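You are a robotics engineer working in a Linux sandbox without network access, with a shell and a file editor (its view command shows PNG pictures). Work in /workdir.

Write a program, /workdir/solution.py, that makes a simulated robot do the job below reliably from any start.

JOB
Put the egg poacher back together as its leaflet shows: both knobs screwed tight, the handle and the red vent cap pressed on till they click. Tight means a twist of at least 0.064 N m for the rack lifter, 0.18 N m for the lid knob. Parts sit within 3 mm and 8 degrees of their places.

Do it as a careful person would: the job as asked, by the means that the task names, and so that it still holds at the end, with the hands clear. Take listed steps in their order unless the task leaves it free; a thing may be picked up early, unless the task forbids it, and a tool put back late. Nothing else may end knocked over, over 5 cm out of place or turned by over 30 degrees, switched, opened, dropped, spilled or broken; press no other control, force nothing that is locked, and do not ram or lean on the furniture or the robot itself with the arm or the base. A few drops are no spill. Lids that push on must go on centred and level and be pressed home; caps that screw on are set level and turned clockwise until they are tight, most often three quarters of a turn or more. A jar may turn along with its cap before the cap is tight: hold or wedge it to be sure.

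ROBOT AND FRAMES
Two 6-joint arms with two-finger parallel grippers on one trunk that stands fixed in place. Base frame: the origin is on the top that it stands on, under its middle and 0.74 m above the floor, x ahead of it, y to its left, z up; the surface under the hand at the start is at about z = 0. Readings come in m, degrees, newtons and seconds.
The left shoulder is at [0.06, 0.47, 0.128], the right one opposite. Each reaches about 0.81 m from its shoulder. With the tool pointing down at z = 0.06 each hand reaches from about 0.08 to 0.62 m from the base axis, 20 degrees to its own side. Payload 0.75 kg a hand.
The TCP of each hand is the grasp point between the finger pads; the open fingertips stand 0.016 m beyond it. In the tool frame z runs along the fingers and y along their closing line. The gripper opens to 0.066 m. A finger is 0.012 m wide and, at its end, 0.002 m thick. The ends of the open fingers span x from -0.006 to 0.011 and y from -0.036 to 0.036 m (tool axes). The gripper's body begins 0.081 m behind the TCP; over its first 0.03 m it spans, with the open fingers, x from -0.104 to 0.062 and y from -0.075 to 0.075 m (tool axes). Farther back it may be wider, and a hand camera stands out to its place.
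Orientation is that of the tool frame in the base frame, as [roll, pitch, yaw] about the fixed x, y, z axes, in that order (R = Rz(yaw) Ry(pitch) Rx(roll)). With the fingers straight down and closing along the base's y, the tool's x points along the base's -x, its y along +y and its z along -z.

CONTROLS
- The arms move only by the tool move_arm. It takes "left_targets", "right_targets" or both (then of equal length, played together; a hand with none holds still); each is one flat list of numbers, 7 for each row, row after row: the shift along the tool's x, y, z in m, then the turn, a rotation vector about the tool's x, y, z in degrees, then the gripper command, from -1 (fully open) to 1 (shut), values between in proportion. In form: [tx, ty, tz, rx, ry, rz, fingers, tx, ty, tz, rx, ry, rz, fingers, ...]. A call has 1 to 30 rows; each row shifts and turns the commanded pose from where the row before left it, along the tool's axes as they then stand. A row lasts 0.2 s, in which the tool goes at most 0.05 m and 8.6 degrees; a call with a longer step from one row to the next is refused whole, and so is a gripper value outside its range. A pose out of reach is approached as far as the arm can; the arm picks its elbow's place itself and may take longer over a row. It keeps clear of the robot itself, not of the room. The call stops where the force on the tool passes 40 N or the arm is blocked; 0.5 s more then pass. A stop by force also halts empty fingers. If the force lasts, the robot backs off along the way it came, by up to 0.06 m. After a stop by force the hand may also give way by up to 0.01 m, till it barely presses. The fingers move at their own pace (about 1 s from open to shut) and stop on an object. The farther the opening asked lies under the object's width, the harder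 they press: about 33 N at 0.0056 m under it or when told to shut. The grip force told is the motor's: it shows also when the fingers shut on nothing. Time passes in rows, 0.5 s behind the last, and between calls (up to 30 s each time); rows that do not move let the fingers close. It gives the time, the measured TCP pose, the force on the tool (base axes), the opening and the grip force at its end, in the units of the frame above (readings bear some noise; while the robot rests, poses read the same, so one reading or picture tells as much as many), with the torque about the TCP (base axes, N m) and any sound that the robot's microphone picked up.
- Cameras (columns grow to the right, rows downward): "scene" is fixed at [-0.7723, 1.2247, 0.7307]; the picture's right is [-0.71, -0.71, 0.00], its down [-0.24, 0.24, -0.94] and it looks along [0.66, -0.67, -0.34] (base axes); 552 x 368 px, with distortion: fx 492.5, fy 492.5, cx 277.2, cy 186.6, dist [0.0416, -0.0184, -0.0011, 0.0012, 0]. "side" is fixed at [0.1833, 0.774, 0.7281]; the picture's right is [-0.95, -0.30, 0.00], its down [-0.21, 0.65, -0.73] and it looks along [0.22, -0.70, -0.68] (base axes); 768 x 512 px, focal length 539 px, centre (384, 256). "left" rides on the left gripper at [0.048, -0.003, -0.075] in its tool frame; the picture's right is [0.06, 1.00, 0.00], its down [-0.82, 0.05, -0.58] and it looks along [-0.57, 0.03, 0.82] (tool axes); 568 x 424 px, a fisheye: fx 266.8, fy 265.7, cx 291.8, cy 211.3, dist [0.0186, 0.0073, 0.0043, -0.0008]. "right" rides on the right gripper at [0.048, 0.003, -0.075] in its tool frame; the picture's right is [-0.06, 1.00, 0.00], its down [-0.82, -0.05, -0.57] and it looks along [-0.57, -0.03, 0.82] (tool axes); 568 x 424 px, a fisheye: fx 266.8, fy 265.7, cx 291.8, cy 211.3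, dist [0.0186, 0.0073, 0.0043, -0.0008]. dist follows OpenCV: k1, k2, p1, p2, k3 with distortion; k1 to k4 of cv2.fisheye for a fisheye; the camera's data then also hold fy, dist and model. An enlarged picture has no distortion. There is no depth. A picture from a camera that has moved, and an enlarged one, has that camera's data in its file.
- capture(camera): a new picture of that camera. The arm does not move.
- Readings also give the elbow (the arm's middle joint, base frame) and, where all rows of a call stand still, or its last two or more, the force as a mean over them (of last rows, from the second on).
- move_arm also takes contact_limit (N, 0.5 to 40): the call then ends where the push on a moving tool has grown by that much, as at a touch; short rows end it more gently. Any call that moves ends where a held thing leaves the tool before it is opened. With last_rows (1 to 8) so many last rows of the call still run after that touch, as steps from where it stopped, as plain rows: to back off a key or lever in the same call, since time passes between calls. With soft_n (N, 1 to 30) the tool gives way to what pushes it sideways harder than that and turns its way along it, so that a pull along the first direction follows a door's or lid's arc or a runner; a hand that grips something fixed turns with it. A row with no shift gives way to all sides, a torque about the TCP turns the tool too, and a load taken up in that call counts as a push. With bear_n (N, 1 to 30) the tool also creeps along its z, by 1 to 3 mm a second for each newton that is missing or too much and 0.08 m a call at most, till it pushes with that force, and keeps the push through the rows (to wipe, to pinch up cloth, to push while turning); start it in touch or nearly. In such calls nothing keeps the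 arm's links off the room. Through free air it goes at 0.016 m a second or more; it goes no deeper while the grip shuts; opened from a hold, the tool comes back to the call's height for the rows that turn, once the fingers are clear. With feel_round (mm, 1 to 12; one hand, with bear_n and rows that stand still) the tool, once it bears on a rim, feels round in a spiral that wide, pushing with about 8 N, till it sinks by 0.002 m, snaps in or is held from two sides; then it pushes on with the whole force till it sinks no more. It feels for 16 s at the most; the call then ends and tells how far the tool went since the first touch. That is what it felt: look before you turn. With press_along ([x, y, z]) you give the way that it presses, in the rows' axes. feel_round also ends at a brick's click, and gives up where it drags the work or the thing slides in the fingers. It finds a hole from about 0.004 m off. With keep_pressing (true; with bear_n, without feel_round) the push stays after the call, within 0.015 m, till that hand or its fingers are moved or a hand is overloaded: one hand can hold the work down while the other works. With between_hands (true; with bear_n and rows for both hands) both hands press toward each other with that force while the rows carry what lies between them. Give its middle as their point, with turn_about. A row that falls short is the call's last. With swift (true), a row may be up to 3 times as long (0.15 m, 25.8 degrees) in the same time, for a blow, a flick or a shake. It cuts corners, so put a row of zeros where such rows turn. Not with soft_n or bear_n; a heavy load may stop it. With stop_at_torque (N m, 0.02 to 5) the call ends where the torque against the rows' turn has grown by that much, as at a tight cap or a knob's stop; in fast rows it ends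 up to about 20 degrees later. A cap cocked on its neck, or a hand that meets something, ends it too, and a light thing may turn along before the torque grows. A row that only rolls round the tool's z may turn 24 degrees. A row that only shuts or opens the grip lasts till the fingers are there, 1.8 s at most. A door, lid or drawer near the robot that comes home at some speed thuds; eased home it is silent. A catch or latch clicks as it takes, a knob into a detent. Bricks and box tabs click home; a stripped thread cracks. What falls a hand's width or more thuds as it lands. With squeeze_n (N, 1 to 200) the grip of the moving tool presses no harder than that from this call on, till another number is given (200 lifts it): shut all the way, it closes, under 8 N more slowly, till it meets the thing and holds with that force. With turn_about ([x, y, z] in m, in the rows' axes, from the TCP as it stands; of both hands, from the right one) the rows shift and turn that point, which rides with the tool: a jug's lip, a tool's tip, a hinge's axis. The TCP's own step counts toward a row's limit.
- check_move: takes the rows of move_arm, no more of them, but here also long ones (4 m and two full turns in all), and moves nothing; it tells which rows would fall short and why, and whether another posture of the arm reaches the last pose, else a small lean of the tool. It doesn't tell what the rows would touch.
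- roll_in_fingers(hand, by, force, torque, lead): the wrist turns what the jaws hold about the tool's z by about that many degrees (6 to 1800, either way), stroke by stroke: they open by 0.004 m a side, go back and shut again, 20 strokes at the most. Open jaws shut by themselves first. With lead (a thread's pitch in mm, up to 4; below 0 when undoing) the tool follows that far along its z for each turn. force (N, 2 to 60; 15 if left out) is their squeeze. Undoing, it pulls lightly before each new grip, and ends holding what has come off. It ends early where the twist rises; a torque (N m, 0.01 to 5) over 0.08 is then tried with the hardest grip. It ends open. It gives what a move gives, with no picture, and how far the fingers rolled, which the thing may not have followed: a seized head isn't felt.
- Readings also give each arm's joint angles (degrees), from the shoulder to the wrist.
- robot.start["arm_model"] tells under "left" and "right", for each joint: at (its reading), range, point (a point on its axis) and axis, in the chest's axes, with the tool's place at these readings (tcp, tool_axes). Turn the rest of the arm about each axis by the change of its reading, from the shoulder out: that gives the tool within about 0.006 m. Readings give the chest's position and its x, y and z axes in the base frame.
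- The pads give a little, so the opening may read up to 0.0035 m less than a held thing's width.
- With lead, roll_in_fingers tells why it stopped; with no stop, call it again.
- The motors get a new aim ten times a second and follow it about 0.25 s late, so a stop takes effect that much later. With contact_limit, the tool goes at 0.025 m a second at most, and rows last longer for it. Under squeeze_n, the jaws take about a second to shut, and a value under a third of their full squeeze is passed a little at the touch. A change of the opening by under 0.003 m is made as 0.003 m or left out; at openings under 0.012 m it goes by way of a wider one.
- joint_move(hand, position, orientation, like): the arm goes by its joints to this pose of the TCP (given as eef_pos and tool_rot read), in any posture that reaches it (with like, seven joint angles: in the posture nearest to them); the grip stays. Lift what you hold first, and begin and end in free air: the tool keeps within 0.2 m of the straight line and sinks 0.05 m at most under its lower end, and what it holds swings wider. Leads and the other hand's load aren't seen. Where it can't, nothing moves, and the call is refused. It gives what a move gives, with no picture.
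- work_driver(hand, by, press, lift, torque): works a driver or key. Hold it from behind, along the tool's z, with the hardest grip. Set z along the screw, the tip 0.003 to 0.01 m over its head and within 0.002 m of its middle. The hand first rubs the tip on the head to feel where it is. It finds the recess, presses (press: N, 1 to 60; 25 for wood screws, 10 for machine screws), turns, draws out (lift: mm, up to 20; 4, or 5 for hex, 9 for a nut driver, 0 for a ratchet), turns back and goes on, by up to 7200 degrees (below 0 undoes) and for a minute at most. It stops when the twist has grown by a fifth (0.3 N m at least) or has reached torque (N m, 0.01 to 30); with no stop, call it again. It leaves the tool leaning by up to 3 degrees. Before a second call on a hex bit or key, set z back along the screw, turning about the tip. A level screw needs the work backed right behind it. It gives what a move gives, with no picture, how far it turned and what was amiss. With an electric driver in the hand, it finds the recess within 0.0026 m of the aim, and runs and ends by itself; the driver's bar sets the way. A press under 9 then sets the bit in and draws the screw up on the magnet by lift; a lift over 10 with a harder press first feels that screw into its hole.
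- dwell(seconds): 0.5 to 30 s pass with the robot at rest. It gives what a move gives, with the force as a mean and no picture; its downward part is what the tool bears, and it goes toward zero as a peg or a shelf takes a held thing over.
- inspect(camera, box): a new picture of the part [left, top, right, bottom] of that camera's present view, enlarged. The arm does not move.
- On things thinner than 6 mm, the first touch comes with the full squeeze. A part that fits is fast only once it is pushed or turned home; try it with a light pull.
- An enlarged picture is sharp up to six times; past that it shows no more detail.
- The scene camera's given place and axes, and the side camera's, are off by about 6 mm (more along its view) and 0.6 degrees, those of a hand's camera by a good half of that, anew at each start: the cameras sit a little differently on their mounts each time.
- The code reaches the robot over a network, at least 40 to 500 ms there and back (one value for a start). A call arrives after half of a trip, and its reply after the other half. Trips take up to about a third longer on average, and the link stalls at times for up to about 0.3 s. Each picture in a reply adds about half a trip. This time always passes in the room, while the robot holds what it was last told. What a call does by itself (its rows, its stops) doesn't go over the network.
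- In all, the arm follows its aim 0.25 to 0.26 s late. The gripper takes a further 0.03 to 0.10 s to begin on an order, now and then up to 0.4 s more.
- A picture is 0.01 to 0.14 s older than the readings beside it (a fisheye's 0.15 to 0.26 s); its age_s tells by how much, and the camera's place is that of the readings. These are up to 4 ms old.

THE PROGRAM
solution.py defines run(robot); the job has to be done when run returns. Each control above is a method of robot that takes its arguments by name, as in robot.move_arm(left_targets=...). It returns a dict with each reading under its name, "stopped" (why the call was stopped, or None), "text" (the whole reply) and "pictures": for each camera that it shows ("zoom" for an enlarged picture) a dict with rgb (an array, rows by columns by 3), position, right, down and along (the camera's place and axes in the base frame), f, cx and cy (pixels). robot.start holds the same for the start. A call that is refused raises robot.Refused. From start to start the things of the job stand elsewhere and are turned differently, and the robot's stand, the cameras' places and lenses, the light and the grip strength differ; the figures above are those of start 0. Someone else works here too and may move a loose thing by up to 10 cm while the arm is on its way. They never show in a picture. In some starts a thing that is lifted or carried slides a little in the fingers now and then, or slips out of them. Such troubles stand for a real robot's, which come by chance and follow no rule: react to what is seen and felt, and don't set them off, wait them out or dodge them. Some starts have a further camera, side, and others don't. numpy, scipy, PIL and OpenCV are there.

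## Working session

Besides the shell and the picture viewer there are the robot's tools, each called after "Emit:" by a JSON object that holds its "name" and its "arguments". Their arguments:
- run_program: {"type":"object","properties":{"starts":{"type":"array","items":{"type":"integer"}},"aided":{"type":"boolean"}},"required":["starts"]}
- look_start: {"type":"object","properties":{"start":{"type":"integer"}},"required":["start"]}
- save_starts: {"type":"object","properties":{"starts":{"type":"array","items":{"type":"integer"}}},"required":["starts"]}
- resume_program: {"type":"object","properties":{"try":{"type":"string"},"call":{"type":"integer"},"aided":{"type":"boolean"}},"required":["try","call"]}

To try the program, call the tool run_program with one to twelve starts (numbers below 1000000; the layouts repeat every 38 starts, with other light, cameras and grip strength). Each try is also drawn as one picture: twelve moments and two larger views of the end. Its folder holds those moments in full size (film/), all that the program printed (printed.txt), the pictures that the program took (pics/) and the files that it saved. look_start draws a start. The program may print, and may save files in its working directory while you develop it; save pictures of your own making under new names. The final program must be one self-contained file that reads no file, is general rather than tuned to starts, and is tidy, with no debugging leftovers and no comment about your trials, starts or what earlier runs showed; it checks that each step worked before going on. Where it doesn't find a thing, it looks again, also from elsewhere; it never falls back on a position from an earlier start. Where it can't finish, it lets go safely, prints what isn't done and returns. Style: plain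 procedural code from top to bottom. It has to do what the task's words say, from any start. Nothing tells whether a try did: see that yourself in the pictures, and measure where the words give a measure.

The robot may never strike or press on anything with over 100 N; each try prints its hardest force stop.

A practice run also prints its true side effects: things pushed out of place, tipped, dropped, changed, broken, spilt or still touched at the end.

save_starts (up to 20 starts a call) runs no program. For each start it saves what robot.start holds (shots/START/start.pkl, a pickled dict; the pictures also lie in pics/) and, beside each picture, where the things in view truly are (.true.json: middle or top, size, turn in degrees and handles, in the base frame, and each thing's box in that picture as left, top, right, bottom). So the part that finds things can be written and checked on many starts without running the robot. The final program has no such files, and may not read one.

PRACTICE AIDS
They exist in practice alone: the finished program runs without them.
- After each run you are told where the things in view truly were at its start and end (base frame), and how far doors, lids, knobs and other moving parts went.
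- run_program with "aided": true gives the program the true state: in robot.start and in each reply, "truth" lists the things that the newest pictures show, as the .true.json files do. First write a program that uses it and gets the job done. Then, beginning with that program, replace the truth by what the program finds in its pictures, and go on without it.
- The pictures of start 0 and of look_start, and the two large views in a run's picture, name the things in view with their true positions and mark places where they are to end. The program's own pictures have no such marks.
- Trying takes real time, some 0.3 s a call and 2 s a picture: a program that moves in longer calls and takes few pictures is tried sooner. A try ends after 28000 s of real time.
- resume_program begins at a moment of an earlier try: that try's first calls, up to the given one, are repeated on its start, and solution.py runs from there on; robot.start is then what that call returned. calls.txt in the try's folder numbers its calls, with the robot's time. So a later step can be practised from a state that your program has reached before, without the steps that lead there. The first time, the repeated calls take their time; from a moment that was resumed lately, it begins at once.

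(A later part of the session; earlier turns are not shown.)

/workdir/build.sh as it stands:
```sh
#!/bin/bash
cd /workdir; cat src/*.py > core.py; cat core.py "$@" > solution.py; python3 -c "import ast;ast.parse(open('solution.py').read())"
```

```bash
cd /workdir && cat src/25_shapes.py src/50_plan.py
```

```text
# ---------------------------------------------------------------- what things look like (in mm)

DARK = -np.ones(3) / np.sqrt(3)
REDDISH = np.array([1.0, -1.0, 0.0])
TEAL = np.array([-1.0, 0.5, 0.5])
ANY_YAW = np.arange(24) * 15 * DEG


def round_solid(*rings, sides=36, at=(0, 0)):
    """The convex solid round circles given as (radius, height)."""
    angle = np.arange(sides) * 2 * np.pi / sides
    return MM * np.vstack([np.c_[at[0] + r * np.cos(angle), at[1] + r * np.sin(angle),
                                 np.full(sides, z)] for r, z in rings])


def box_solid(xs, ys, zs):
    return MM * np.array([(x, y, z) for x in xs for y in ys for z in zs], float)


def rounded_box(x, y, z, radius):
    corners = []
    for up in np.linspace(0, np.pi / 2, 4):
        for side in np.linspace(0, np.pi / 2, 4):
            a, b, c = radius * (1 - np.r_[np.cos(up) * heading(side)[:2], np.sin(up)])
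            corners.append(box_solid((a - x, x - a), (b - y, y - b), (c, z - c)))
    return np.vstack(corners)


def circle(radius, height, count, at=(0, 0), facing=1):
    """An edge as points and tangents, and whether it shows from above (1), below (-1) or as an outline (0)."""
    angle = np.arange(count) * 2 * np.pi / count
    return (round_solid((radius, height), sides=count, at=at),
            np.c_[-np.sin(angle), np.cos(angle), np.zeros(count)], facing)


def polyline(corners, spacing, facing=1):
    points, tangents = [], []
    for a, b in zip(np.array(corners[:-1], float), np.array(corners[1:], float)):
        count = max(1, round(norm(b - a) / spacing))
        points += [a + (b - a) * (k + 0.5) / count for k in range(count)]
        tangents += [(b - a) / norm(b - a)] * count
    return MM * np.array(points), np.array(tangents), facing


def make_shape(solids=(), lines=(), tint=None, spacing=1.0, faint=0.12, rough=0.0):
    """Convex solids that give the outline, further edges, and the colour inside the outline."""
    return SimpleNamespace(solids=solids, lines=lines, tint=tint, spacing=spacing * MM, faint=faint, rough=rough * MM)


def finger_solids(width):
    tip = [(9.0, -0.1, 16), (9.0, 1.6, 16), (-1.2, -0.1, 16), (-1.2, 1.6, 16),
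           (19.7, 27, -40), (19.7, 0, -40), (-23, 0, -40), (-23, 27, -40)]
    root = box_solid((-45, 21), (6, 70), (-62, -27))
    return [(solid + [0, width / 2, 0]) * [1, side, 1]
            for solid in (MM * np.array(tip), root) for side in (1, -1)]


def fingertip_shape(width):
    corners = np.array([(13.9, 13.3, -10), (8.95, 1.53, 16), (8.95, -0.13, 16), (-1.15, -0.13, 16),
                        (-10.25, 2.44, -10)]) + [0, width / MM / 2, 0]
    return make_shape(lines=[polyline(corners[::-side] * [1, side, 1], 0.5, 0) for side in (1, -1)], tint=DARK)


BOARD_TOP = 0.012
BOARD = make_shape([box_solid((-175, 175), (-440, 440), (0, 12))], tint=REDDISH, spacing=8, faint=0.06)
HOLES = [(35.35 * a, 35.35 * b) for a, b in ((1, 1), (-1, 1), (-1, -1), (1, -1))]
SLOT = [(x, y, 17.6) for x, y in ((-69, -3), (-52, -3), (-52, 3), (-69, 3), (-69, -3))]

# A part's frame has its origin at its foot, on its axis.
SHAPES = {
    "pan": make_shape(lines=[circle(98, 58, 200), circle(95, 58, 200)]),
    "rack": make_shape([round_solid((3, 8), (3, 18), (2.1, 19))], [circle(92.8, 8, 200)], spacing=0.5),
    "lid": make_shape([round_solid((3, 23), (3, 39), (2.1, 40))],
                      [circle(99.1, 9, 200), circle(88.1, 11, 200)], spacing=0.5),
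    "cup": make_shape([round_solid((21, 0), (29, 25.7), sides=48), round_solid((34.6, 25.7), (34.6, 27), sides=60)],
                      [circle(28.3, 27, 100)], TEAL, 1.5),
    "handle": make_shape([rounded_box(74.4, 11.8, 17.6, 3.8)], tint=DARK, spacing=1.5),
    "lifter": make_shape([round_solid((6.9, 0), (6.9, 12)), round_solid((10.4, 12), (10.4, 22), (9, 24.3))],
                         tint=DARK, spacing=0.7, rough=0.9),
    "knob": make_shape([round_solid((10.5, 0), (10.5, 11)),
                        round_solid((10.5, 11), (18.6, 16.6), (18.6, 25.8), (15.7, 29.3))], tint=DARK, rough=1.5),
    "guard": make_shape([round_solid((22, 0), (22, 8), sides=60)], [circle(3.6, 8, 24)], DARK),
    "cap": make_shape([round_solid((7.45, 0.7), (7.45, 13.9))], [circle(3.2, 0.7, 30, facing=-1)], REDDISH, 0.4),
}

# What shows how a part is turned about its axis.
KEYS = {
    "pan": make_shape([box_solid((110, 126), (-2.5, 2.5), (36, 48))],
                      [polyline([(101, -12, 35.6), (131, -12, 35.6), (131, 12, 35.6), (101, 12, 35.6)], 0.7)]),
    "rack": make_shape(lines=[circle(30.6, 8, 80, at) for at in HOLES]),
    "lid": make_shape([round_solid((3, 24.6), (3, 31), (2, 32.5), at=(0, 46))], [circle(6, 24.6, 50, (0, 46))],
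                      spacing=0.5),
    "cup": make_shape([box_solid((30.6, 33.5), (-7, 7), (27, 43))]),
    "handle": make_shape(lines=[polyline(SLOT, 0.7), circle(3.8, 17.6, 34, (61.6, 0))]),
}
KEY_YAWS = {"pan": np.arange(0, 360, 2.5), "rack": np.arange(-40, 41, 5), "lid": np.arange(0, 360, 4),
            "cup": np.arange(0, 360, 8), "handle": np.array([0, 180])}

# The room that a part takes, as convex solids.
BULK = {kind: [*shape.solids, *KEYS.get(kind, make_shape()).solids] for kind, shape in SHAPES.items()}
BULK["pan"] += [round_solid((96, 0), (96, 2)), box_solid((98, 131), (-12, 12), (30, 36))]
BULK["pan"] += [apply(spin(yaw), box_solid((95, 98), (-13, 13), (0, 58))) for yaw in ANY_YAW]
BULK["rack"] += [round_solid((93, 0), (93, 8))]
BULK["lid"] += [round_solid((r, 0), (r, z)) for r, z in ((99, 11), (80, 16), (65, 20), (50, 22))]
POINTS = {kind: np.vstack(solids) for kind, solids in BULK.items()}
MIDDLE = {kind: np.array([0, 0, points[:, 2].max() / 2]) for kind, points in POINTS.items()}
RADIUS = {kind: norm(points - MIDDLE[kind]).max() for kind, points in POINTS.items()}
STEEL = ("pan", "lid", "rack")
ROUND = ("lifter", "knob", "guard", "cap")


# ---------------------------------------------------------------- the things on the table

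CELL = 0.002
CORNER = np.array([-0.15, -0.65])


def make_thing(kind, pose):
    """A part; its base is the part that it has been fitted to."""
    return SimpleNamespace(kind=kind, pose=pose, base=None)


def among(thing, things):
    return any(thing is other for other in things)


def the(kind):
    return next(thing for thing in state.things if thing.kind == kind)


def loose(kind=None):
    return [thing for thing in state.things
            if thing.base is None and thing.kind != "pan" and kind in (None, thing.kind)]


def fitted_to(base):
    return [thing for thing in state.things if thing.base is base]


def is_covered(thing):
    """Whether a part is under the lid."""
    return thing.base is not None and thing.base.kind == "rack" and the("lid").base is not None


def middle_of(thing):
    return apply(thing.pose, MIDDLE[thing.kind])


def distance_between(thing, other):
    """About how wide the gap between two parts is."""
    return norm(middle_of(thing) - middle_of(other)) - RADIUS[thing.kind] - RADIUS[other.kind]


def carry(thing, change):
    thing.pose = change @ thing.pose
    for other in fitted_to(thing):
        carry(other, change)


def set_pose(thing, pose):
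    """Notes where a part is now; what is fitted to it goes along, and a part in or on the pan shifts the pan."""
    if thing.base and thing.kind != "handle":
        carry(the("pan"), shift((place_of(pose) - place_of(thing.pose)) * LEVEL))
    carry(thing, pose @ inverse(thing.pose))


def cells_of(points):
    return (np.asarray(points)[..., :2] - CORNER) / CELL


def height_map(without=(), margin=0.0, extra=()):
    """How high the board, the robot's feet, the leaflets and the parts stand, widened by the margin."""
    heights = np.zeros((650, 450), np.float32)
    solids = [apply(thing.pose, solid) for thing in [*state.things, *extra]
              if not among(thing, [*without, state.load]) for solid in BULK[thing.kind]]
    solids += [round_solid((42, 100)), round_solid((20, 900)), apply(state.board, BOARD.solids[0])]
    solids += [round_solid((95, 60), at=place[:2] / MM) for place in SHOULDER.values()]
    solids += [apply(state.board, box_solid((x, 500), (-500, 500), (2 * (x - 185),))) for x in range(200, 320, 10)]
    for solid in sorted(solids, key=lambda solid: solid[:, 2].max()):
        border = cv2.convexHull(np.round(cells_of(solid)).astype(np.int32))
        cv2.fillConvexPoly(heights, border, float(solid[:, 2].max()))
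    return cv2.dilate(heights, disc(margin / CELL))


def disc(radius):
    size = 2 * round(radius) + 1
    return cv2.getStructuringElement(cv2.MORPH_ELLIPSE, (size, size))


def height_at(heights, points):
    u, v = np.moveaxis(np.round(cells_of(points)).astype(int), -1, 0)
    return heights[np.clip(v, 0, heights.shape[0] - 1), np.clip(u, 0, heights.shape[1] - 1)]


def distance_from(cells):
    """A map of how far it is to the nearest of these cells."""
    return CELL * cv2.distanceTransform((cells == 0).astype(np.uint8), cv2.DIST_L2, 5)


def fallen(thing, pose):
    """How a part lies that has fallen flat from this pose onto whatever is under it."""
    length, width = POINTS[thing.kind][:, :2].max(0)
    spots = np.mgrid[-length:length:CELL, -width:width:CELL, 0:1].reshape(3, -1).T
    spots = spots[np.hypot(np.maximum(abs(spots[:, 0]) - length + width, 0), spots[:, 1]) < width - 3 * MM]
    spots = apply(spin(yaw_of(pose)), spots)
    slopes = np.mgrid[-0.5:0.51:0.05, -0.5:0.51:0.05, 0:1].reshape(3, -1).T
    lifts = (height_at(height_map([thing]), place_of(pose) + spots) - slopes @ spots.T).max(1)
    normal = UP - slopes[lifts.argmin()]
    slant = turn(tilt_onto(normal / norm(normal)))
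    return shift(place_of(pose) * LEVEL + lifts.min() * UP) @ slant @ spin(yaw_of(pose))


def in_sight(heights, eye, points):
    """Which points nothing hides from this eye."""
    way = (eye - points) / norm(eye - points)[:, None]
    steps = MM * np.r_[4:40:3, 40:120:5][:, None]
    ray = points[:, None] + steps * way[:, None]
    return (ray[..., 2] > height_at(heights, ray) - 1.5 * MM).all(1)


# ---------------------------------------------------------------- planning a grasp

def grasps(pinches, beyond, width, yaws, leans, cost=0, drop=0, fits=True):
    """Grasps at pinch poses of a part, the fingertips that far beyond them (mm and degrees).

    The part is let go drop above its seat; a grasp that is not fit for seating only moves it.
    """
    on_tool = MM * np.array([3.5, 0, 16 - beyond])
    return [SimpleNamespace(pose=pinch @ tool_at((0, 0, 0), yaw * DEG, lean * DEG) @ shift(-on_tool), on_tool=on_tool,
                            width=width * MM, cost=cost + (lean < 0), drop=drop * MM, fits=fits)
            for pinch in pinches for yaw in yaws for lean in leans]


LEANS = (0, 10, -10, 20, -20, 30)
ANY_LEAN = range(-170, 181, 10)
CUP_RIM = [spin(side * angle * DEG) @ shift(0.0312, 0, 0.026) @ turn(0, 13 * DEG, 0)
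           for angle in range(75, 151, 15) for side in (1, -1)]
GRASPS = {
    "rack": grasps([shift(0, 0, 0.015)], 5, 6, ANY_YAW / DEG, LEANS),
    "lid": grasps([shift(0, 0, 0.032)], 6, 6, ANY_YAW / DEG, LEANS),
    "cup": grasps([shift(0.032, 0, 0.038)], 5, 3, (90, -90), LEANS) + grasps(CUP_RIM, 3.5, 6, (90, -90), LEANS, 5, 4)
    + grasps([shift(0, 0, 0.007)], 6, 49, ANY_YAW / DEG, range(120, 241, 10), 5, fits=False),
    "handle": grasps([shift(-0.057, 0, 0.01)], 6, 24, (180, 0), (0,))
    + grasps([shift(x, 0, 0.01) for x in (-0.03, 0, 0.03)], 6, 24, (180, 0), LEANS, fits=False),
    "lifter": grasps([shift(0, 0, 0.017)], 6, 21, (0,), ANY_LEAN),
    "knob": grasps([shift(0, 0, 0.021)], 6, 37, (0,), ANY_LEAN),
    "guard": grasps([shift(0, 0, 0.0045)], 3.7, 44, (0,), LEANS),
    "cap": grasps([shift(0, 0, 0.008)], 5, 15, (0,), ANY_LEAN),
}


# From roomy to tight: how far the hand keeps from other things, how much wider than the part it opens,
# how far the fingers' slanted backs may nudge a thing aside, and the cost.
CLEARANCES = ((6 * MM, 0.014, 0, 0), (2 * MM, 0.014, 0, 5), (0, 0.008, 0, 15), (0, 0.006, 5 * MM, 40))


@cache
def hand_points(width, graze=0.0):
    """Points on the underside of the gripper with its fingers this wide open, their backs thinner by graze."""
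    points = []
    for back in (0, 6, 12, 20, 30, 45, 60, 80):
        for x in np.linspace(-1.2 - 0.4 * back, 9 + 0.2 * back, 4):
            for y in np.linspace(0, 2 + max(0.47 * back - graze / MM, 0), 3) + width / MM / 2:
                points += [(x, y, 16 - back), (x, -y, 16 - back)]
    points += [(x, y, -81) for x in np.linspace(-104, 62, 12) for y in np.linspace(-75, 75, 11)]
    points += [(x, y, -68) for x in (40, 60, 78) for y in (-25, 0, 25)]
    return MM * np.array(points)


def is_clear(points, heights):
    return bool((points[:, 2] > height_at(heights, points) - 1.5 * MM).all())


def maps_round(thing):
    return [height_map([thing], margin) for margin, *_ in CLEARANCES]


def clearance(at, grasp, maps):
    """What the room round the hand at this pose costs, and how wide the fingers may open there."""
    for heights, (_, slack, graze, cost) in zip(maps, CLEARANCES):
        gap = min(grasp.width + slack, FULL_OPENING)
        if is_clear(apply(at, hand_points(gap, graze)), heights):
            return cost, gap
    return np.inf, None


def strain(hand, pose):
    """What it costs the arm to stand at this pose; infinite where it can't."""
    span = norm(wrist_from_shoulder(hand, pose))
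    if span > 0.601 or is_at_wall(hand, pose) or not -0.52 < pose[1, 3] < 0.62:
        return np.inf
    q = joints_for(hand, pose) - state.arm[hand].offsets
    if q[1] < -45 * DEG or abs(q[5]) > 165 * DEG or not 12 * DEG < q[4] < 122 * DEG:
        return np.inf
    from_mast = norm(apply(pose, [0, 0, -WRIST_TO_TCP])[:2])
    return ((max(0, span - 0.565) / 0.015) ** 2 + (max(0, 0.25 - span) / 0.03) ** 2
            + (q[5] / (110 * DEG)) ** 2 + (max(0, 0.105 - from_mast) / 0.005) ** 2)


def off_mast(pose):
    """The pose moved out from the robot's mast till the gripper can turn freely."""
    body = apply(pose, [0, 0, -0.1]) * LEVEL
    return shift(body * max(0.165 / norm(body) - 1, 0)) @ pose


def stand(hand, grasp, poses, maps):
    """The least cost of holding a part at one of these poses, and that pose."""
    best = (np.inf, None)
    for pose in poses:
        at = pose @ grasp.pose
        tilt = tilt_of(at @ DOWN)
        if tilt > 45 * DEG:
            continue
        cost = (tilt / (20 * DEG)) ** 2 + max(strain(hand, at), strain(hand, off_mast(shift(0, 0, 0.04) @ at)))
        if maps and cost < best[0]:
            cost += clearance(at, grasp, maps)[0] + 30 * is_shunned(at)
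        if cost < best[0]:
            best = (cost, pose)
    return best


def twins(kind, pose):
    """The poses in which a part looks the same."""
    return [pose @ spin(yaw) for yaw in (ANY_YAW if kind in ROUND else ANY_YAW[::6] if kind == "rack" else [0])]


def all_ways(kind):
    return [SimpleNamespace(cost=grasp.cost, hand=hand, grasp=grasp) for grasp in GRASPS[kind] for hand in HANDS]


def is_shunned(pose):
    """Whether the fingers have failed to get to about this pose."""
    misses = [inverse(pose) @ other for other in state.shunned]
    return any(norm(place_of(miss)) < 0.015 and norm(rotation_vector(miss)) < 20 * DEG for miss in misses)


def ways_to_pick(thing):
    """Each hand and grasp that can take a part as it lies, the least costly first."""
    maps = maps_round(thing)
    poses = twins(thing.kind, thing.pose) if thing.kind in ROUND else [thing.pose]
    ways = []
    for way in all_ways(thing.kind):
        cost, way.start = stand(way.hand, way.grasp, poses, maps)
        if way.start is not None:
            way.cost, way.gap = way.cost + cost, clearance(way.start @ way.grasp.pose, way.grasp, maps)[1]
            ways.append(way)
    return sorted(ways, key=lambda way: way.cost)


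def best_way(ways, goals, maps=()):
    """Of these ways to hold a part, the best one to take it to one of the goals, or None."""
    best = None
    for way in ways:
        if best and way.cost >= best.cost:
            break
        cost, goal = stand(way.hand, way.grasp, goals, maps)
        if goal is not None and (not best or way.cost + 2 * cost < best.cost):
            best = SimpleNamespace(**{**vars(way), "cost": way.cost + 2 * cost, "goal": goal})
    return best


def ways_to_seat(kind, goals):
    """The best few hands and grasps that can hold such a part at one of the goals."""
    ways = [best_way([way], goals) for way in all_ways(kind) if way.grasp.fits]
    return sorted(filter(None, ways), key=lambda way: way.cost)[:8]


def free_spots(thing, shared, avoid):
    """Level places with room for a part, near and roomy ones first; shared ones suit both arms."""
    heights = height_map([thing], extra=state.reserved)
    radius = RADIUS[thing.kind]
    room = distance_from(heights > BOARD_TOP + 1 * MM)
    level = distance_from(cv2.morphologyEx((heights > 1 * MM).astype(np.uint8), cv2.MORPH_GRADIENT, disc(1)))
    spots = np.array([(x, y, 0) for x in np.arange(0.11, 0.5, 0.015) for y in np.arange(-0.42, 0.42, 0.015)])
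    spots[:, 2] = height_at(heights, spots)
    spots = spots[(height_at(room, spots) > radius + 6 * MM) & (height_at(level, spots) > min(radius + 8 * MM, 0.07))]
    if avoid:
        spots = spots[norm(spots - middle_of(avoid)) > RADIUS[avoid.kind] + radius + 0.06]
    reach = np.array([norm((spots - shoulder)[:, :2]) for shoulder in SHOULDER.values()])
    cost = (norm(spots - place_of(thing.pose)) / 0.1
            + (np.maximum(radius + 0.045 - height_at(room, spots), 0) / 0.015) ** 2
            + np.maximum((reach.max(0) if shared else reach.min(0)) - 0.52, 0) / 0.015
            + np.maximum(0.25 - reach.min(0), 0) / 0.02 + np.maximum(0.17 - norm(spots), 0) / 0.02)
    return spots[np.argsort(cost)]


def lying(kind, tilt, yaw=0.0):
    """A part's pose on level ground, turned about its axis and tilted."""
    pose = turn(0, tilt, 0) @ spin(yaw)
    return shift(0, 0, -apply(pose, POINTS[kind])[:, 2].min()) @ pose


def way_aside(thing, ways, onward=(), avoid=None):
    """A way to set a part down on a free spot, as near to upright as it can be turned, or None.

    Standing upright there, it has to suit one of the onward ways; lying, it has to suit being stood up.
    """
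    kind, maps, now = thing.kind, maps_round(thing)[:2], tilt_of(thing.pose)
    spots = free_spots(thing, bool(onward), avoid)
    righting = [way for way in all_ways(kind) if kind in ROUND and tilt_of(way.grasp.pose @ DOWN) < 55 * DEG]
    tilts = [tilt for tilt in DEG * np.array([15, 75, 90, 105, 125]) if tilt < now - 30 * DEG]
    for tilt in [0, *tilts] + [now] * bool(righting and now > 45 * DEG):
        then = onward if tilt == 0 else righting if tilt > 45 * DEG else ()
        settled = np.array(twins(kind, lying(kind, min(tilt, 80 * DEG)))[::12])
        for pose in [lying(kind, tilt, yaw) for yaw in (ANY_YAW[::2] if tilt else [0])]:
            usable = [way for way in ways if tilt_of(pose @ way.grasp.pose @ DOWN) < 45 * DEG
                      and (tilt == 0 or abs((pose @ way.grasp.pose)[2, 1]) < 0.3)]
            for spot in spots[:120:3] if usable else []:
                places = [shift(spot) @ spin(yaw) for yaw in ANY_YAW]
                goals = [place @ pose for place in places if not then or best_way(then, place @ settled, maps)]
                if way := best_way(usable[:20], goals, maps):
                    return way
    return None
```

```bash
cd /workdir && ./build.sh && cp core.py tmp/sol_final_b.py && awk 'length>120' solution.py | wc -l; grep -nE "pickle|open\(|import |print\(|truth" solution.py; python3 -m pyflakes solution.py 2>/dev/null; wc -l solution.py
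```

```text
0
6:from functools import cache
7:from types import SimpleNamespace
9:import cv2
10:import numpy as np
11:from scipy.spatial.transform import Rotation
1786:            print(f"{what}: {trouble}")
2050:            print(f"Stopped: {trouble}. Not done: {', '.join(name for name, _ in STEPS[done:])}.")
2053:        print("The egg poacher is put together.")
2057:        print(f"The hand could not be parked: {trouble}.")
2057 solution.py
```

Emit:
{"name": "run_program", "arguments": {"starts": [135,136,137,138,139,140,141,142,143,144,145,146], "aided": false}}

```text
start 135: the program ran to its end; ended at 1566 s after 1091 calls; force stops 0; side effects: none; picture: runs/064_start135/film.png
truly, at the start (base frame, m): poacher pan middle [0.405, -0.001, 0.041], turned -90.0 degrees; poacher rack middle [0.291, -0.322, 0.022], turned -179.0 degrees; poaching cup middle [0.209, 0.364, 0.034], turned 24.0 degrees; poaching cup middle [0.256, 0.268, 0.034], turned 9.0 degrees; poaching cup middle [0.235, 0.111, 0.034], turned -65.0 degrees; poaching cup middle [0.235, 0.009, 0.034], turned -100.0 degrees; poacher lid middle [0.414, 0.357, 0.032], turned 179.0 degrees; finger guard middle [0.075, 0.067, 0.004], turned 153.0 degrees; rack lifter middle [0.414, -0.302, 0.024], turned 76.0 degrees; lid knob middle [0.49, -0.13, 0.027], turned -90.0 degrees; vent cap middle [0.284, 0.409, 0.02], turned -176.0 degrees; poacher handle middle [0.48, -0.26, 0.021], turned -90.0 degrees; poacher board middle [0.35, 0.015, 0.006], turned -90.0 degrees; grease filter leaflet middle [0.644, -0.205, 0.133], turned -90.0 degrees; egg poacher leaflet middle [0.644, 0.235, 0.133], turned -90.0 degrees
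truly, at the end (base frame, m): poacher pan middle [0.365, -0.035, 0.041], turned -88.0 degrees; poacher rack middle [0.363, -0.018, 0.05], turned -178.0 degrees; poaching cup middle [0.325, 0.017, 0.047], turned 45.0 degrees; poaching cup middle [0.399, 0.019, 0.047], turned -37.0 degrees; poaching cup middle [0.327, -0.056, 0.047], turned 136.0 degrees; poaching cup middle [0.401, -0.054, 0.047], turned -133.0 degrees; poacher lid middle [0.363, -0.019, 0.084], turned -91.0 degrees; finger guard middle [0.363, -0.019, 0.09], turned -142.0 degrees; rack lifter middle [0.363, -0.018, 0.061], turned 96.0 degrees; lid knob middle [0.363, -0.019, 0.108], turned -105.0 degrees; vent cap middle [0.409, -0.019, 0.096], turned 63.0 degrees; poacher handle middle [0.368, -0.198, 0.057], turned -90.0 degrees; egg poacher leaflet middle [0.644, 0.235, 0.133], turned -90.0 degrees; grease filter leaflet middle [0.644, -0.205, 0.133], turned -90.0 degrees; poacher board middle [0.35, 0.015, 0.006], turned -90.0 degrees
fitting the handle: the fingers did not close on the handle
The egg poacher is put together.

start 136: the program ran to its end; ended at 1204 s after 954 calls; force stops 0; side effects: none; picture: runs/064_start136/film.png
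truly, at the start (base frame, m): poacher pan middle [0.405, -0.001, 0.041], turned -90.0 degrees; poacher rack middle [0.277, -0.311, 0.022], turned 83.0 degrees; poaching cup middle [0.244, 0.443, 0.034], turned 83.0 degrees; poaching cup middle [0.156, 0.276, 0.028], turned -15.0 degrees; poaching cup middle [0.235, 0.111, 0.034], turned -65.0 degrees; poaching cup middle [0.235, 0.009, 0.034], turned -100.0 degrees; poacher lid middle [0.41, 0.25, 0.032], turned -90.0 degrees; finger guard middle [0.111, -0.018, 0.004], turned -106.0 degrees; rack lifter middle [0.437, -0.301, 0.024], turned 101.0 degrees; lid knob middle [0.49, -0.13, 0.027], turned -90.0 degrees; vent cap middle [0.369, 0.385, 0.02], turned 41.0 degrees; poacher handle middle [0.48, -0.261, 0.021], turned -90.0 degrees; poacher board middle [0.35, 0.015, 0.006], turned -90.0 degrees; grease filter leaflet middle [0.644, -0.205, 0.133], turned -90.0 degrees; egg poacher leaflet middle [0.644, 0.235, 0.133], turned -90.0 degrees
truly, at the end (base frame, m): poacher pan middle [0.385, -0.032, 0.041], turned -92.0 degrees; poacher rack middle [0.386, -0.015, 0.05], turned 178.0 degrees; poaching cup middle [0.351, 0.023, 0.047], turned 42.0 degrees; poaching cup middle [0.423, 0.021, 0.047], turned -50.0 degrees; poaching cup middle [0.347, -0.05, 0.047], turned 133.0 degrees; poaching cup middle [0.421, -0.053, 0.047], turned -139.0 degrees; poacher lid middle [0.387, -0.015, 0.084], turned -95.0 degrees; finger guard middle [0.386, -0.016, 0.09], turned 166.0 degrees; rack lifter middle [0.386, -0.015, 0.061], turned 133.0 degrees; lid knob middle [0.387, -0.015, 0.108], turned -125.0 degrees; vent cap middle [0.432, -0.019, 0.096], turned 5.0 degrees; poacher handle middle [0.379, -0.195, 0.057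], turned -92.0 degrees; grease filter leaflet middle [0.644, -0.205, 0.133], turned -90.0 degrees; egg poacher leaflet middle [0.644, 0.235, 0.133], turned -90.0 degrees
The egg poacher is put together.

start 137: the program ran to its end; ended at 1329 s after 1073 calls; force stops 0; side effects: none; picture: runs/064_start137/film.png
truly, at the start (base frame, m): poacher pan middle [0.405, -0.001, 0.041], turned -90.0 degrees; poacher rack middle [0.288, -0.314, 0.022], turned -65.0 degrees; poaching cup middle [0.188, 0.355, 0.034], turned -40.0 degrees; poaching cup middle [0.161, 0.225, 0.029], turned 37.0 degrees; poaching cup middle [0.235, 0.111, 0.034], turned -65.0 degrees; poaching cup middle [0.235, 0.009, 0.034], turned -100.0 degrees; poacher lid middle [0.41, 0.25, 0.032], turned -90.0 degrees; finger guard middle [0.131, -0.069, 0.004], turned -154.0 degrees; rack lifter middle [0.281, -0.143, 0.024], turned 161.0 degrees; lid knob middle [0.49, -0.13, 0.027], turned -90.0 degrees; vent cap middle [0.319, 0.41, 0.02], turned 159.0 degrees; poacher handle middle [0.48, -0.261, 0.021], turned -90.0 degrees; poacher board middle [0.35, 0.015, 0.006], turned -90.0 degrees; grease filter leaflet middle [0.644, -0.205, 0.133], turned -90.0 degrees; egg poacher leaflet middle [0.644, 0.235, 0.133], turned -90.0 degrees
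truly, at the end (base frame, m): poacher pan middle [0.387, -0.032, 0.041], turned -97.0 degrees; poacher rack middle [0.388, -0.017, 0.05], turned -7.0 degrees; poaching cup middle [0.356, 0.024, 0.047], turned 40.0 degrees; poaching cup middle [0.426, 0.015, 0.047], turned -52.0 degrees; poaching cup middle [0.348, -0.048, 0.047], turned 130.0 degrees; poaching cup middle [0.42, -0.058, 0.047], turned -145.0 degrees; poacher lid middle [0.391, -0.015, 0.084], turned -97.0 degrees; finger guard middle [0.392, -0.016, 0.09], turned 167.0 degrees; rack lifter middle [0.388, -0.017, 0.061], turned 156.0 degrees; lid knob middle [0.391, -0.015, 0.108], turned -127.0 degrees; vent cap middle [0.437, -0.021, 0.096], turned 61.0 degrees; poacher handle middle [0.367, -0.194, 0.057], turned -97.0 degrees; grease filter leaflet middle [0.644, -0.205, 0.133], turned -90.0 degrees; egg poacher leaflet middle [0.644, 0.235, 0.133], turned -90.0 degrees
fitting the cup: the cup is no longer where it was
The egg poacher is put together.

start 138: the program ran to its end; ended at 1366 s after 1101 calls; force stops 0; side effects: none; picture: runs/064_start138/film.png
truly, at the start (base frame, m): poacher pan middle [0.405, -0.051, 0.041], turned -90.0 degrees; poacher rack middle [0.304, -0.374, 0.022], turned -133.0 degrees; poaching cup middle [0.207, 0.302, 0.034], turned 103.0 degrees; poaching cup middle [0.287, 0.424, 0.028], turned -152.0 degrees; poaching cup middle [0.235, 0.061, 0.034], turned -65.0 degrees; poaching cup middle [0.235, -0.041, 0.034], turned -100.0 degrees; poacher lid middle [0.41, 0.2, 0.032], turned -90.0 degrees; finger guard middle [0.108, -0.087, 0.004], turned 114.0 degrees; rack lifter middle [0.265, -0.16, 0.024], turned -90.0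 degrees; lid knob middle [0.49, -0.18, 0.027], turned -90.0 degrees; vent cap middle [0.38, 0.346, 0.02], turned -25.0 degrees; poacher handle middle [0.48, -0.311, 0.021], turned -90.0 degrees; poacher board middle [0.35, -0.035, 0.006], turned -90.0 degrees; grease filter leaflet middle [0.644, -0.255, 0.133], turned -90.0 degrees; egg poacher leaflet middle [0.644, 0.185, 0.133], turned -90.0 degrees
truly, at the end (base frame, m): poacher pan middle [0.387, -0.046, 0.041], turned -83.0 degrees; poacher rack middle [0.384, -0.028, 0.05], turned -82.0 degrees; poaching cup middle [0.415, 0.012, 0.047], turned -35.0 degrees; poaching cup middle [0.344, 0.003, 0.047], turned 53.0 degrees; poaching cup middle [0.352, -0.069, 0.047], turned 145.0 degrees; poaching cup middle [0.422, -0.059, 0.047], turned -128.0 degrees; poacher lid middle [0.383, -0.03, 0.084], turned -84.0 degrees; finger guard middle [0.382, -0.031, 0.09], turned 74.0 degrees; rack lifter middle [0.384, -0.028, 0.061], turned -95.0 degrees; lid knob middle [0.383, -0.03, 0.108], turned -83.0 degrees; vent cap middle [0.428, -0.026, 0.096], turned -64.0 degrees; poacher handle middle [0.408, -0.208, 0.057], turned -83.0 degrees; grease filter leaflet middle [0.644, -0.255, 0.133], turned -90.0 degrees; egg poacher leaflet middle [0.644, 0.185, 0.133], turned -90.0 degrees; poacher board middle [0.35, -0.035, 0.006], turned -90.0 degrees
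fitting the handle: the handle is no longer where it was
fitting the handle: the handle does not go down onto its seat
The egg poacher is put together.

start 139: the program ran to its end; ended at 1450 s after 1046 calls; force stops 0; side effects: none; picture: runs/064_start139/film.png
truly, at the start (base frame, m): poacher pan middle [0.405, -0.051, 0.041], turned -90.0 degrees; poacher rack middle [0.275, -0.3, 0.022], turned -90.0 degrees; poaching cup middle [0.181, 0.305, 0.034], turned 123.0 degrees; poaching cup middle [0.235, 0.163, 0.034], turned -125.0 degrees; poaching cup middle [0.235, 0.061, 0.034], turned -65.0 degrees; poaching cup middle [0.123, 0.007, 0.022], turned -84.0 degrees; poacher lid middle [0.41, 0.2, 0.032], turned -90.0 degrees; finger guard middle [0.095, 0.115, 0.004], turned 101.0 degrees; rack lifter middle [0.205, -0.18, 0.024], turned 1.0 degrees; lid knob middle [0.413, -0.235, 0.027], turned 161.0 degrees; vent cap middle [0.359, 0.348, 0.02], turned -75.0 degrees; poacher handle middle [0.457, -0.392, 0.021], turned -143.0 degrees; poacher board middle [0.35, -0.035, 0.006], turned -90.0 degrees; egg poacher leaflet middle [0.644, 0.185, 0.133], turned -90.0 degrees; grease filter leaflet middle [0.644, -0.255, 0.133], turned -90.0 degrees
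truly, at the end (base frame, m): poacher pan middle [0.398, -0.049, 0.041], turned -86.0 degrees; poacher rack middle [0.397, -0.031, 0.05], turned -86.0 degrees; poaching cup middle [0.357, 0.002, 0.047], turned 50.0 degrees; poaching cup middle [0.43, 0.009, 0.047], turned -44.0 degrees; poaching cup middle [0.363, -0.071, 0.047], turned 138.0 degrees; poaching cup middle [0.435, -0.065, 0.047], turned -132.0 degrees; poacher lid middle [0.398, -0.031, 0.084], turned -86.0 degrees; finger guard middle [0.399, -0.031, 0.09], turned 28.0 degrees; rack lifter middle [0.397, -0.031, 0.061], turned -7.0 degrees; lid knob middle [0.398, -0.031, 0.108], turned -152.0 degrees; vent cap middle [0.444, -0.028, 0.096], turned -85.0 degrees; poacher handle middle [0.409, -0.211, 0.057], turned -86.0 degrees; grease filter leaflet middle [0.644, -0.255, 0.133], turned -90.0 degrees; egg poacher leaflet middle [0.644, 0.185, 0.133], turned -90.0 degrees; poacher board middle [0.35, -0.035, 0.006], turned -90.0 degrees
The egg poacher is put together.

start 140: the program ran to its end; ended at 1464 s after 1114 calls; force stops 0; side effects: none; picture: runs/064_start140/film.png
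truly, at the start (base frame, m): poacher pan middle [0.405, -0.001, 0.041], turned -90.0 degrees; poacher rack middle [0.326, -0.324, 0.022], turned -90.0 degrees; poaching cup middle [0.249, 0.375, 0.034], turned 121.0 degrees; poaching cup middle [0.235, 0.213, 0.034], turned -125.0 degrees; poaching cup middle [0.123, 0.074, 0.022], turned -176.0 degrees; poaching cup middle [0.235, 0.009, 0.034], turned -100.0 degrees; poacher lid middle [0.41, 0.25, 0.032], turned -90.0 degrees; finger guard middle [0.121, -0.069, 0.004], turned 64.0 degrees; rack lifter middle [0.163, -0.154, 0.012], turned 118.0 degrees; lid knob middle [0.5, -0.247, 0.027], turned 111.0 degrees; vent cap middle [0.279, 0.467, 0.008], turned 55.0 degrees; poacher handle middle [0.348, -0.169, 0.021], turned 6.0 degrees; poacher board middle [0.35, 0.015, 0.006], turned -90.0 degrees; grease filter leaflet middle [0.644, -0.205, 0.133], turned -90.0 degrees; egg poacher leaflet middle [0.644, 0.235, 0.133], turned -90.0 degrees
truly, at the end (base frame, m): poacher pan middle [0.384, -0.049, 0.041], turned -92.0 degrees; poacher rack middle [0.385, -0.033, 0.05], turned -90.0 degrees; poaching cup middle [0.349, 0.004, 0.047], turned 46.0 degrees; poaching cup middle [0.422, 0.003, 0.047], turned -45.0 degrees; poaching cup middle [0.348, -0.069, 0.047], turned 136.0 degrees; poaching cup middle [0.421, -0.069, 0.047], turned -135.0 degrees; poacher lid middle [0.384, -0.031, 0.084], turned -93.0 degrees; finger guard middle [0.385, -0.032, 0.09], turned 47.0 degrees; rack lifter middle [0.385, -0.033, 0.061], turned 92.0 degrees; lid knob middle [0.384, -0.031, 0.108], turned 147.0 degrees; vent cap middle [0.43, -0.034, 0.096], turned 85.0 degrees; poacher handle middle [0.38, -0.212, 0.057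], turned -91.0 degrees; egg poacher leaflet middle [0.644, 0.235, 0.133], turned -90.0 degrees; grease filter leaflet middle [0.644, -0.205, 0.133], turned -90.0 degrees; poacher board middle [0.35, 0.015, 0.006], turned -90.0 degrees
fitting the handle: the handle slipped out of the fingers
The egg poacher is put together.

start 141: the program ran to its end; ended at 1333 s after 1040 calls; force stops 0; side effects: none; picture: runs/064_start141/film.png
truly, at the start (base frame, m): poacher pan middle [0.405, -0.001, 0.041], turned -90.0 degrees; poacher rack middle [0.275, -0.25, 0.022], turned -90.0 degrees; poaching cup middle [0.138, 0.323, 0.022], turned 127.0 degrees; poaching cup middle [0.235, 0.213, 0.034], turned -125.0 degrees; poaching cup middle [0.121, 0.102, 0.022], turned 36.0 degrees; poaching cup middle [0.235, 0.009, 0.034], turned -100.0 degrees; poacher lid middle [0.41, 0.25, 0.032], turned -90.0 degrees; finger guard middle [0.205, -0.08, 0.016], turned -90.0 degrees; rack lifter middle [0.265, -0.11, 0.024], turned -90.0 degrees; lid knob middle [0.486, -0.207, 0.027], turned -49.0 degrees; vent cap middle [0.439, 0.383, 0.02], turned 109.0 degrees; poacher handle middle [0.422, -0.23, 0.021], turned -98.0 degrees; poacher board middle [0.35, 0.015, 0.006], turned -90.0 degrees; grease filter leaflet middle [0.644, -0.205, 0.133], turned -90.0 degrees; egg poacher leaflet middle [0.644, 0.235, 0.133], turned -90.0 degrees
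truly, at the end (base frame, m): poacher pan middle [0.386, -0.034, 0.041], turned -93.0 degrees; poacher rack middle [0.386, -0.016, 0.05], turned -93.0 degrees; poaching cup middle [0.352, 0.022, 0.047], turned 41.0 degrees; poaching cup middle [0.424, 0.019, 0.047], turned -48.0 degrees; poaching cup middle [0.347, -0.05, 0.047], turned 133.0 degrees; poaching cup middle [0.421, -0.055, 0.047], turned -139.0 degrees; poacher lid middle [0.388, -0.018, 0.084], turned -93.0 degrees; finger guard middle [0.388, -0.019, 0.09], turned -102.0 degrees; rack lifter middle [0.386, -0.016, 0.061], turned -94.0 degrees; lid knob middle [0.388, -0.018, 0.108], turned -38.0 degrees; vent cap middle [0.434, -0.02, 0.096], turned 77.0 degrees; poacher handle middle [0.378, -0.196, 0.057], turned -93.0 degrees; egg poacher leaflet middle [0.644, 0.235, 0.133], turned -90.0 degrees; grease filter leaflet middle [0.644, -0.205, 0.133], turned -90.0 degrees; poacher board middle [0.35, 0.015, 0.006], turned -90.0 degrees
fitting the cup: the cup is no longer where it was
The egg poacher is put together.

start 142: the program ran to its end; ended at 1782 s after 1118 calls; force stops 0; side effects: none; picture: runs/064_start142/film.png
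truly, at the start (base frame, m): poacher pan middle [0.405, -0.001, 0.041], turned -90.0 degrees; poacher rack middle [0.275, -0.25, 0.022], turned -90.0 degrees; poaching cup middle [0.181, 0.356, 0.034], turned -70.0 degrees; poaching cup middle [0.235, 0.213, 0.034], turned -125.0 degrees; poaching cup middle [0.235, 0.111, 0.034], turned -65.0 degrees; poaching cup middle [0.121, 0.075, 0.022], turned 99.0 degrees; poacher lid middle [0.41, 0.25, 0.032], turned -90.0 degrees; finger guard middle [0.131, -0.037, 0.004], turned -164.0 degrees; rack lifter middle [0.403, -0.351, 0.024], turned -18.0 degrees; lid knob middle [0.412, -0.207, 0.027], turned -55.0 degrees; vent cap middle [0.385, 0.385, 0.02], turned -12.0 degrees; poacher handle middle [0.481, -0.208, 0.021], turned 104.0 degrees; poacher board middle [0.35, 0.015, 0.006], turned -90.0 degrees; egg poacher leaflet middle [0.644, 0.235, 0.133], turned -90.0 degrees; grease filter leaflet middle [0.644, -0.205, 0.133], turned -90.0 degrees
truly, at the end (base frame, m): poacher pan middle [0.37, -0.03, 0.041], turned -90.0 degrees; poacher rack middle [0.371, -0.013, 0.05], turned -89.0 degrees; poaching cup middle [0.334, 0.023, 0.047], turned 45.0 degrees; poaching cup middle [0.406, 0.024, 0.047], turned -41.0 degrees; poaching cup middle [0.337, -0.048, 0.047], turned 135.0 degrees; poaching cup middle [0.408, -0.049, 0.047], turned -137.0 degrees; poacher lid middle [0.371, -0.013, 0.084], turned -90.0 degrees; finger guard middle [0.371, -0.012, 0.09], turned 172.0 degrees; rack lifter middle [0.371, -0.013, 0.061], turned 28.0 degrees; lid knob middle [0.371, -0.013, 0.108], turned -28.0 degrees; vent cap middle [0.417, -0.013, 0.096], turned -59.0 degrees; poacher handle middle [0.369, -0.193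, 0.057], turned -90.0 degrees; egg poacher leaflet middle [0.644, 0.235, 0.133], turned -90.0 degrees; grease filter leaflet middle [0.644, -0.205, 0.133], turned -90.0 degrees; poacher board middle [0.35, 0.015, 0.006], turned -90.0 degrees
The egg poacher is put together.

start 143: the program ran to its end; ended at 1294 s after 1023 calls; force stops 0; side effects: none; picture: runs/064_start143/film.png
truly, at the start (base frame, m): poacher pan middle [0.405, -0.001, 0.041], turned -90.0 degrees; poacher rack middle [0.276, -0.32, 0.022], turned -70.0 degrees; poaching cup middle [0.177, 0.341, 0.034], turned -11.0 degrees; poaching cup middle [0.235, 0.213, 0.034], turned -125.0 degrees; poaching cup middle [0.235, 0.111, 0.034], turned -65.0 degrees; poaching cup middle [0.116, -0.075, 0.022], turned -20.0 degrees; poacher lid middle [0.41, 0.25, 0.032], turned -90.0 degrees; finger guard middle [0.104, 0.116, 0.004], turned 23.0 degrees; rack lifter middle [0.494, -0.157, 0.024], turned -164.0 degrees; lid knob middle [0.442, -0.227, 0.027], turned 15.0 degrees; vent cap middle [0.359, 0.382, 0.02], turned -90.0 degrees; poacher handle middle [0.46, -0.358, 0.021], turned -86.0 degrees; poacher board middle [0.35, 0.015, 0.006], turned -90.0 degrees; grease filter leaflet middle [0.644, -0.205, 0.133], turned -90.0 degrees; egg poacher leaflet middle [0.644, 0.235, 0.133], turned -90.0 degrees
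truly, at the end (base frame, m): poacher pan middle [0.375, -0.045, 0.041], turned -91.0 degrees; poacher rack middle [0.375, -0.027, 0.05], turned -2.0 degrees; poaching cup middle [0.34, 0.009, 0.047], turned 43.0 degrees; poaching cup middle [0.413, 0.008, 0.047], turned -44.0 degrees; poaching cup middle [0.337, -0.064, 0.047], turned 132.0 degrees; poaching cup middle [0.41, -0.064, 0.047], turned -136.0 degrees; poacher lid middle [0.377, -0.027, 0.084], turned -91.0 degrees; finger guard middle [0.376, -0.028, 0.09], turned -23.0 degrees; rack lifter middle [0.375, -0.027, 0.061], turned -122.0 degrees; lid knob middle [0.377, -0.027, 0.108], turned 23.0 degrees; vent cap middle [0.423, -0.028, 0.096], turned -138.0 degrees; poacher handle middle [0.371, -0.207, 0.057], turned -92.0 degrees; egg poacher leaflet middle [0.644, 0.235, 0.133], turned -90.0 degrees; grease filter leaflet middle [0.644, -0.205, 0.133], turned -90.0 degrees; poacher board middle [0.35, 0.015, 0.006], turned -90.0 degrees
The egg poacher is put together.

start 144: the program ran to its end; ended at 1482 s after 1059 calls; force stops 0; side effects: none; picture: runs/064_start144/film.png
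truly, at the start (base frame, m): poacher pan middle [0.405, -0.051, 0.041], turned -90.0 degrees; poacher rack middle [0.275, -0.3, 0.022], turned -90.0 degrees; poaching cup middle [0.221, 0.331, 0.034], turned 113.0 degrees; poaching cup middle [0.197, 0.191, 0.034], turned 82.0 degrees; poaching cup middle [0.11, 0.094, 0.022], turned -96.0 degrees; poaching cup middle [0.235, -0.041, 0.034], turned -100.0 degrees; poacher lid middle [0.41, 0.2, 0.032], turned -90.0 degrees; finger guard middle [0.134, -0.084, 0.004], turned -96.0 degrees; rack lifter middle [0.205, -0.181, 0.024], turned 69.0 degrees; lid knob middle [0.469, -0.228, 0.027], turned 148.0 degrees; vent cap middle [0.344, 0.319, 0.02], turned 2.0 degrees; poacher handle middle [0.461, -0.312, 0.021], turned -21.0 degrees; poacher board middle [0.35, -0.035, 0.006], turned -90.0 degrees; egg poacher leaflet middle [0.644, 0.185, 0.133], turned -90.0 degrees; grease filter leaflet middle [0.644, -0.255, 0.133], turned -90.0 degrees
truly, at the end (base frame, m): poacher pan middle [0.397, -0.058, 0.041], turned -89.0 degrees; poacher rack middle [0.398, -0.041, 0.05], turned -88.0 degrees; poaching cup middle [0.361, -0.005, 0.047], turned 47.0 degrees; poaching cup middle [0.434, -0.003, 0.047], turned -44.0 degrees; poaching cup middle [0.362, -0.078, 0.047], turned 137.0 degrees; poaching cup middle [0.436, -0.076, 0.047], turned -133.0 degrees; poacher lid middle [0.399, -0.042, 0.084], turned -90.0 degrees; finger guard middle [0.398, -0.042, 0.09], turned -124.0 degrees; rack lifter middle [0.398, -0.041, 0.061], turned 68.0 degrees; lid knob middle [0.399, -0.042, 0.108], turned 145.0 degrees; vent cap middle [0.445, -0.041, 0.096], turned -43.0 degrees; poacher handle middle [0.4, -0.221,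 0.057], turned -88.0 degrees; grease filter leaflet middle [0.644, -0.255, 0.133], turned -90.0 degrees; egg poacher leaflet middle [0.644, 0.185, 0.133], turned -90.0 degrees; poacher board middle [0.35, -0.035, 0.006], turned -90.0 degrees
The egg poacher is put together.

start 145: the program ran to its end; ended at 1680 s after 1072 calls; force stops 0; side effects: none; picture: runs/064_start145/film.png
truly, at the start (base frame, m): poacher pan middle [0.405, -0.001, 0.041], turned -90.0 degrees; poacher rack middle [0.312, -0.348, 0.022], turned -74.0 degrees; poaching cup middle [0.144, 0.348, 0.022], turned 53.0 degrees; poaching cup middle [0.235, 0.213, 0.034], turned -125.0 degrees; poaching cup middle [0.126, 0.167, 0.022], turned 173.0 degrees; poaching cup middle [0.235, 0.009, 0.034], turned -100.0 degrees; poacher lid middle [0.41, 0.25, 0.032], turned -90.0 degrees; finger guard middle [0.111, 0.008, 0.004], turned -136.0 degrees; rack lifter middle [0.375, -0.193, 0.024], turned 2.0 degrees; lid knob middle [0.206, -0.133, 0.027], turned 65.0 degrees; vent cap middle [0.4, 0.41, 0.02], turned 61.0 degrees; poacher handle middle [0.463, -0.357, 0.021], turned -84.0 degrees; poacher board middle [0.35, 0.015, 0.006], turned -90.0 degrees; egg poacher leaflet middle [0.641, 0.248, 0.133], turned -90.0 degrees; grease filter leaflet middle [0.644, -0.205, 0.133], turned -90.0 degrees
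truly, at the end (base frame, m): poacher pan middle [0.377, -0.04, 0.041], turned -90.0 degrees; poacher rack middle [0.379, -0.022, 0.05], turned -90.0 degrees; poaching cup middle [0.342, 0.014, 0.047], turned 48.0 degrees; poaching cup middle [0.415, 0.015, 0.047], turned -45.0 degrees; poaching cup middle [0.343, -0.059, 0.047], turned 136.0 degrees; poaching cup middle [0.416, -0.058, 0.047], turned -136.0 degrees; poacher lid middle [0.379, -0.022, 0.084], turned -90.0 degrees; finger guard middle [0.379, -0.023, 0.09], turned -37.0 degrees; rack lifter middle [0.379, -0.022, 0.061], turned 15.0 degrees; lid knob middle [0.379, -0.022, 0.108], turned 35.0 degrees; vent cap middle [0.425, -0.023, 0.096], turned 5.0 degrees; poacher handle middle [0.378, -0.202, 0.057], turned -90.0 degrees; egg poacher leaflet middle [0.641, 0.248, 0.133], turned -90.0 degrees; grease filter leaflet middle [0.644, -0.205, 0.133], turned -90.0 degrees; poacher board middle [0.35, 0.015, 0.006], turned -90.0 degrees
The egg poacher is put together.

start 146: the program ran to its end; ended at 1914 s after 1193 calls; force stops 0; side effects: none; picture: runs/064_start146/film.png
truly, at the start (base frame, m): poacher pan middle [0.409, 0.0, 0.041], turned -90.0 degrees; poacher rack middle [0.28, -0.249, 0.022], turned -90.0 degrees; poaching cup middle [0.215, 0.354, 0.034], turned -171.0 degrees; poaching cup middle [0.211, 0.239, 0.034], turned 11.0 degrees; poaching cup middle [0.11, 0.083, 0.022], turned 105.0 degrees; poaching cup middle [0.239, 0.009, 0.034], turned -100.0 degrees; poacher lid middle [0.413, 0.251, 0.032], turned -90.0 degrees; finger guard middle [0.209, -0.08, 0.016], turned -90.0 degrees; rack lifter middle [0.404, -0.301, 0.024], turned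 -79.0 degrees; lid knob middle [0.415, -0.196, 0.027], turned 120.0 degrees; vent cap middle [0.435, 0.386, 0.02], turned 17.0 degrees; poacher handle middle [0.485, -0.259, 0.021], turned -90.0 degrees; poacher board middle [0.354, 0.016, 0.006], turned -90.0 degrees; egg poacher leaflet middle [0.644, 0.235, 0.133], turned -90.0 degrees; grease filter leaflet middle [0.644, -0.205, 0.133], turned -90.0 degrees
truly, at the end (base frame, m): poacher pan middle [0.364, -0.036, 0.041], turned -90.0 degrees; poacher rack middle [0.365, -0.019, 0.05], turned -90.0 degrees; poaching cup middle [0.328, 0.018, 0.047], turned 46.0 degrees; poaching cup middle [0.4, 0.017, 0.047], turned -42.0 degrees; poaching cup middle [0.401, -0.055, 0.047], turned -135.0 degrees; poaching cup middle [0.329, -0.055, 0.047], turned 134.0 degrees; poacher lid middle [0.365, -0.019, 0.084], turned -92.0 degrees; finger guard middle [0.365, -0.02, 0.09], turned -100.0 degrees; rack lifter middle [0.365, -0.019, 0.061], turned -47.0 degrees; lid knob middle [0.365, -0.019, 0.108], turned 132.0 degrees; vent cap middle [0.411, -0.021, 0.096], turned -30.0 degrees; poacher handle middle [0.364, -0.198, 0.057], turned -90.0 degrees; egg poacher leaflet middle [0.644, 0.235, 0.133], turned -90.0 degrees; grease filter leaflet middle [0.644, -0.205, 0.133], turned -90.0 degrees; poacher board middle [0.354, 0.016, 0.006], turned -90.0 degrees
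The egg poacher is put together.
```

```bash
cd /workdir && cat judge.py; ls runs/064_start137 runs/064_start137/film | head -40
```

```text
"""judge.py RUN: prints the troubles and retries in the logs of a batch"""
import sys,glob,re
for d in sorted(glob.glob(f'runs/{sys.argv[1]}_*')):
    L=open(d+'/log.txt').read().split('\n')
    picks=[l.split()[2] for l in L if ' PICK ' in l]
    odd=[re.sub(r' \[.*','',l) for l in L if re.search('TROUBLE|TURNED [1-9]|sits_on \w+ False|pop|Error|leant|passed|thud|crack',l)]
    print(d[5:],'picks',len(picks),'snaps',sum('snap' in l for l in L),'feel',sum('feel_round' in l for l in L),'|',' ; '.join(o.strip()[:70] for o in odd))
runs/064_start137:
calls.txt
film
film.png
pics
printed.txt
solution.py

runs/064_start137/film:
00_0s.png
01_38s.png
02_104s.png
03_164s.png
04_231s.png
05_321s.png
06_442s.png
07_605s.png
08_796s.png
09_982s.png
10_1147s.png
11_1329s.png
```

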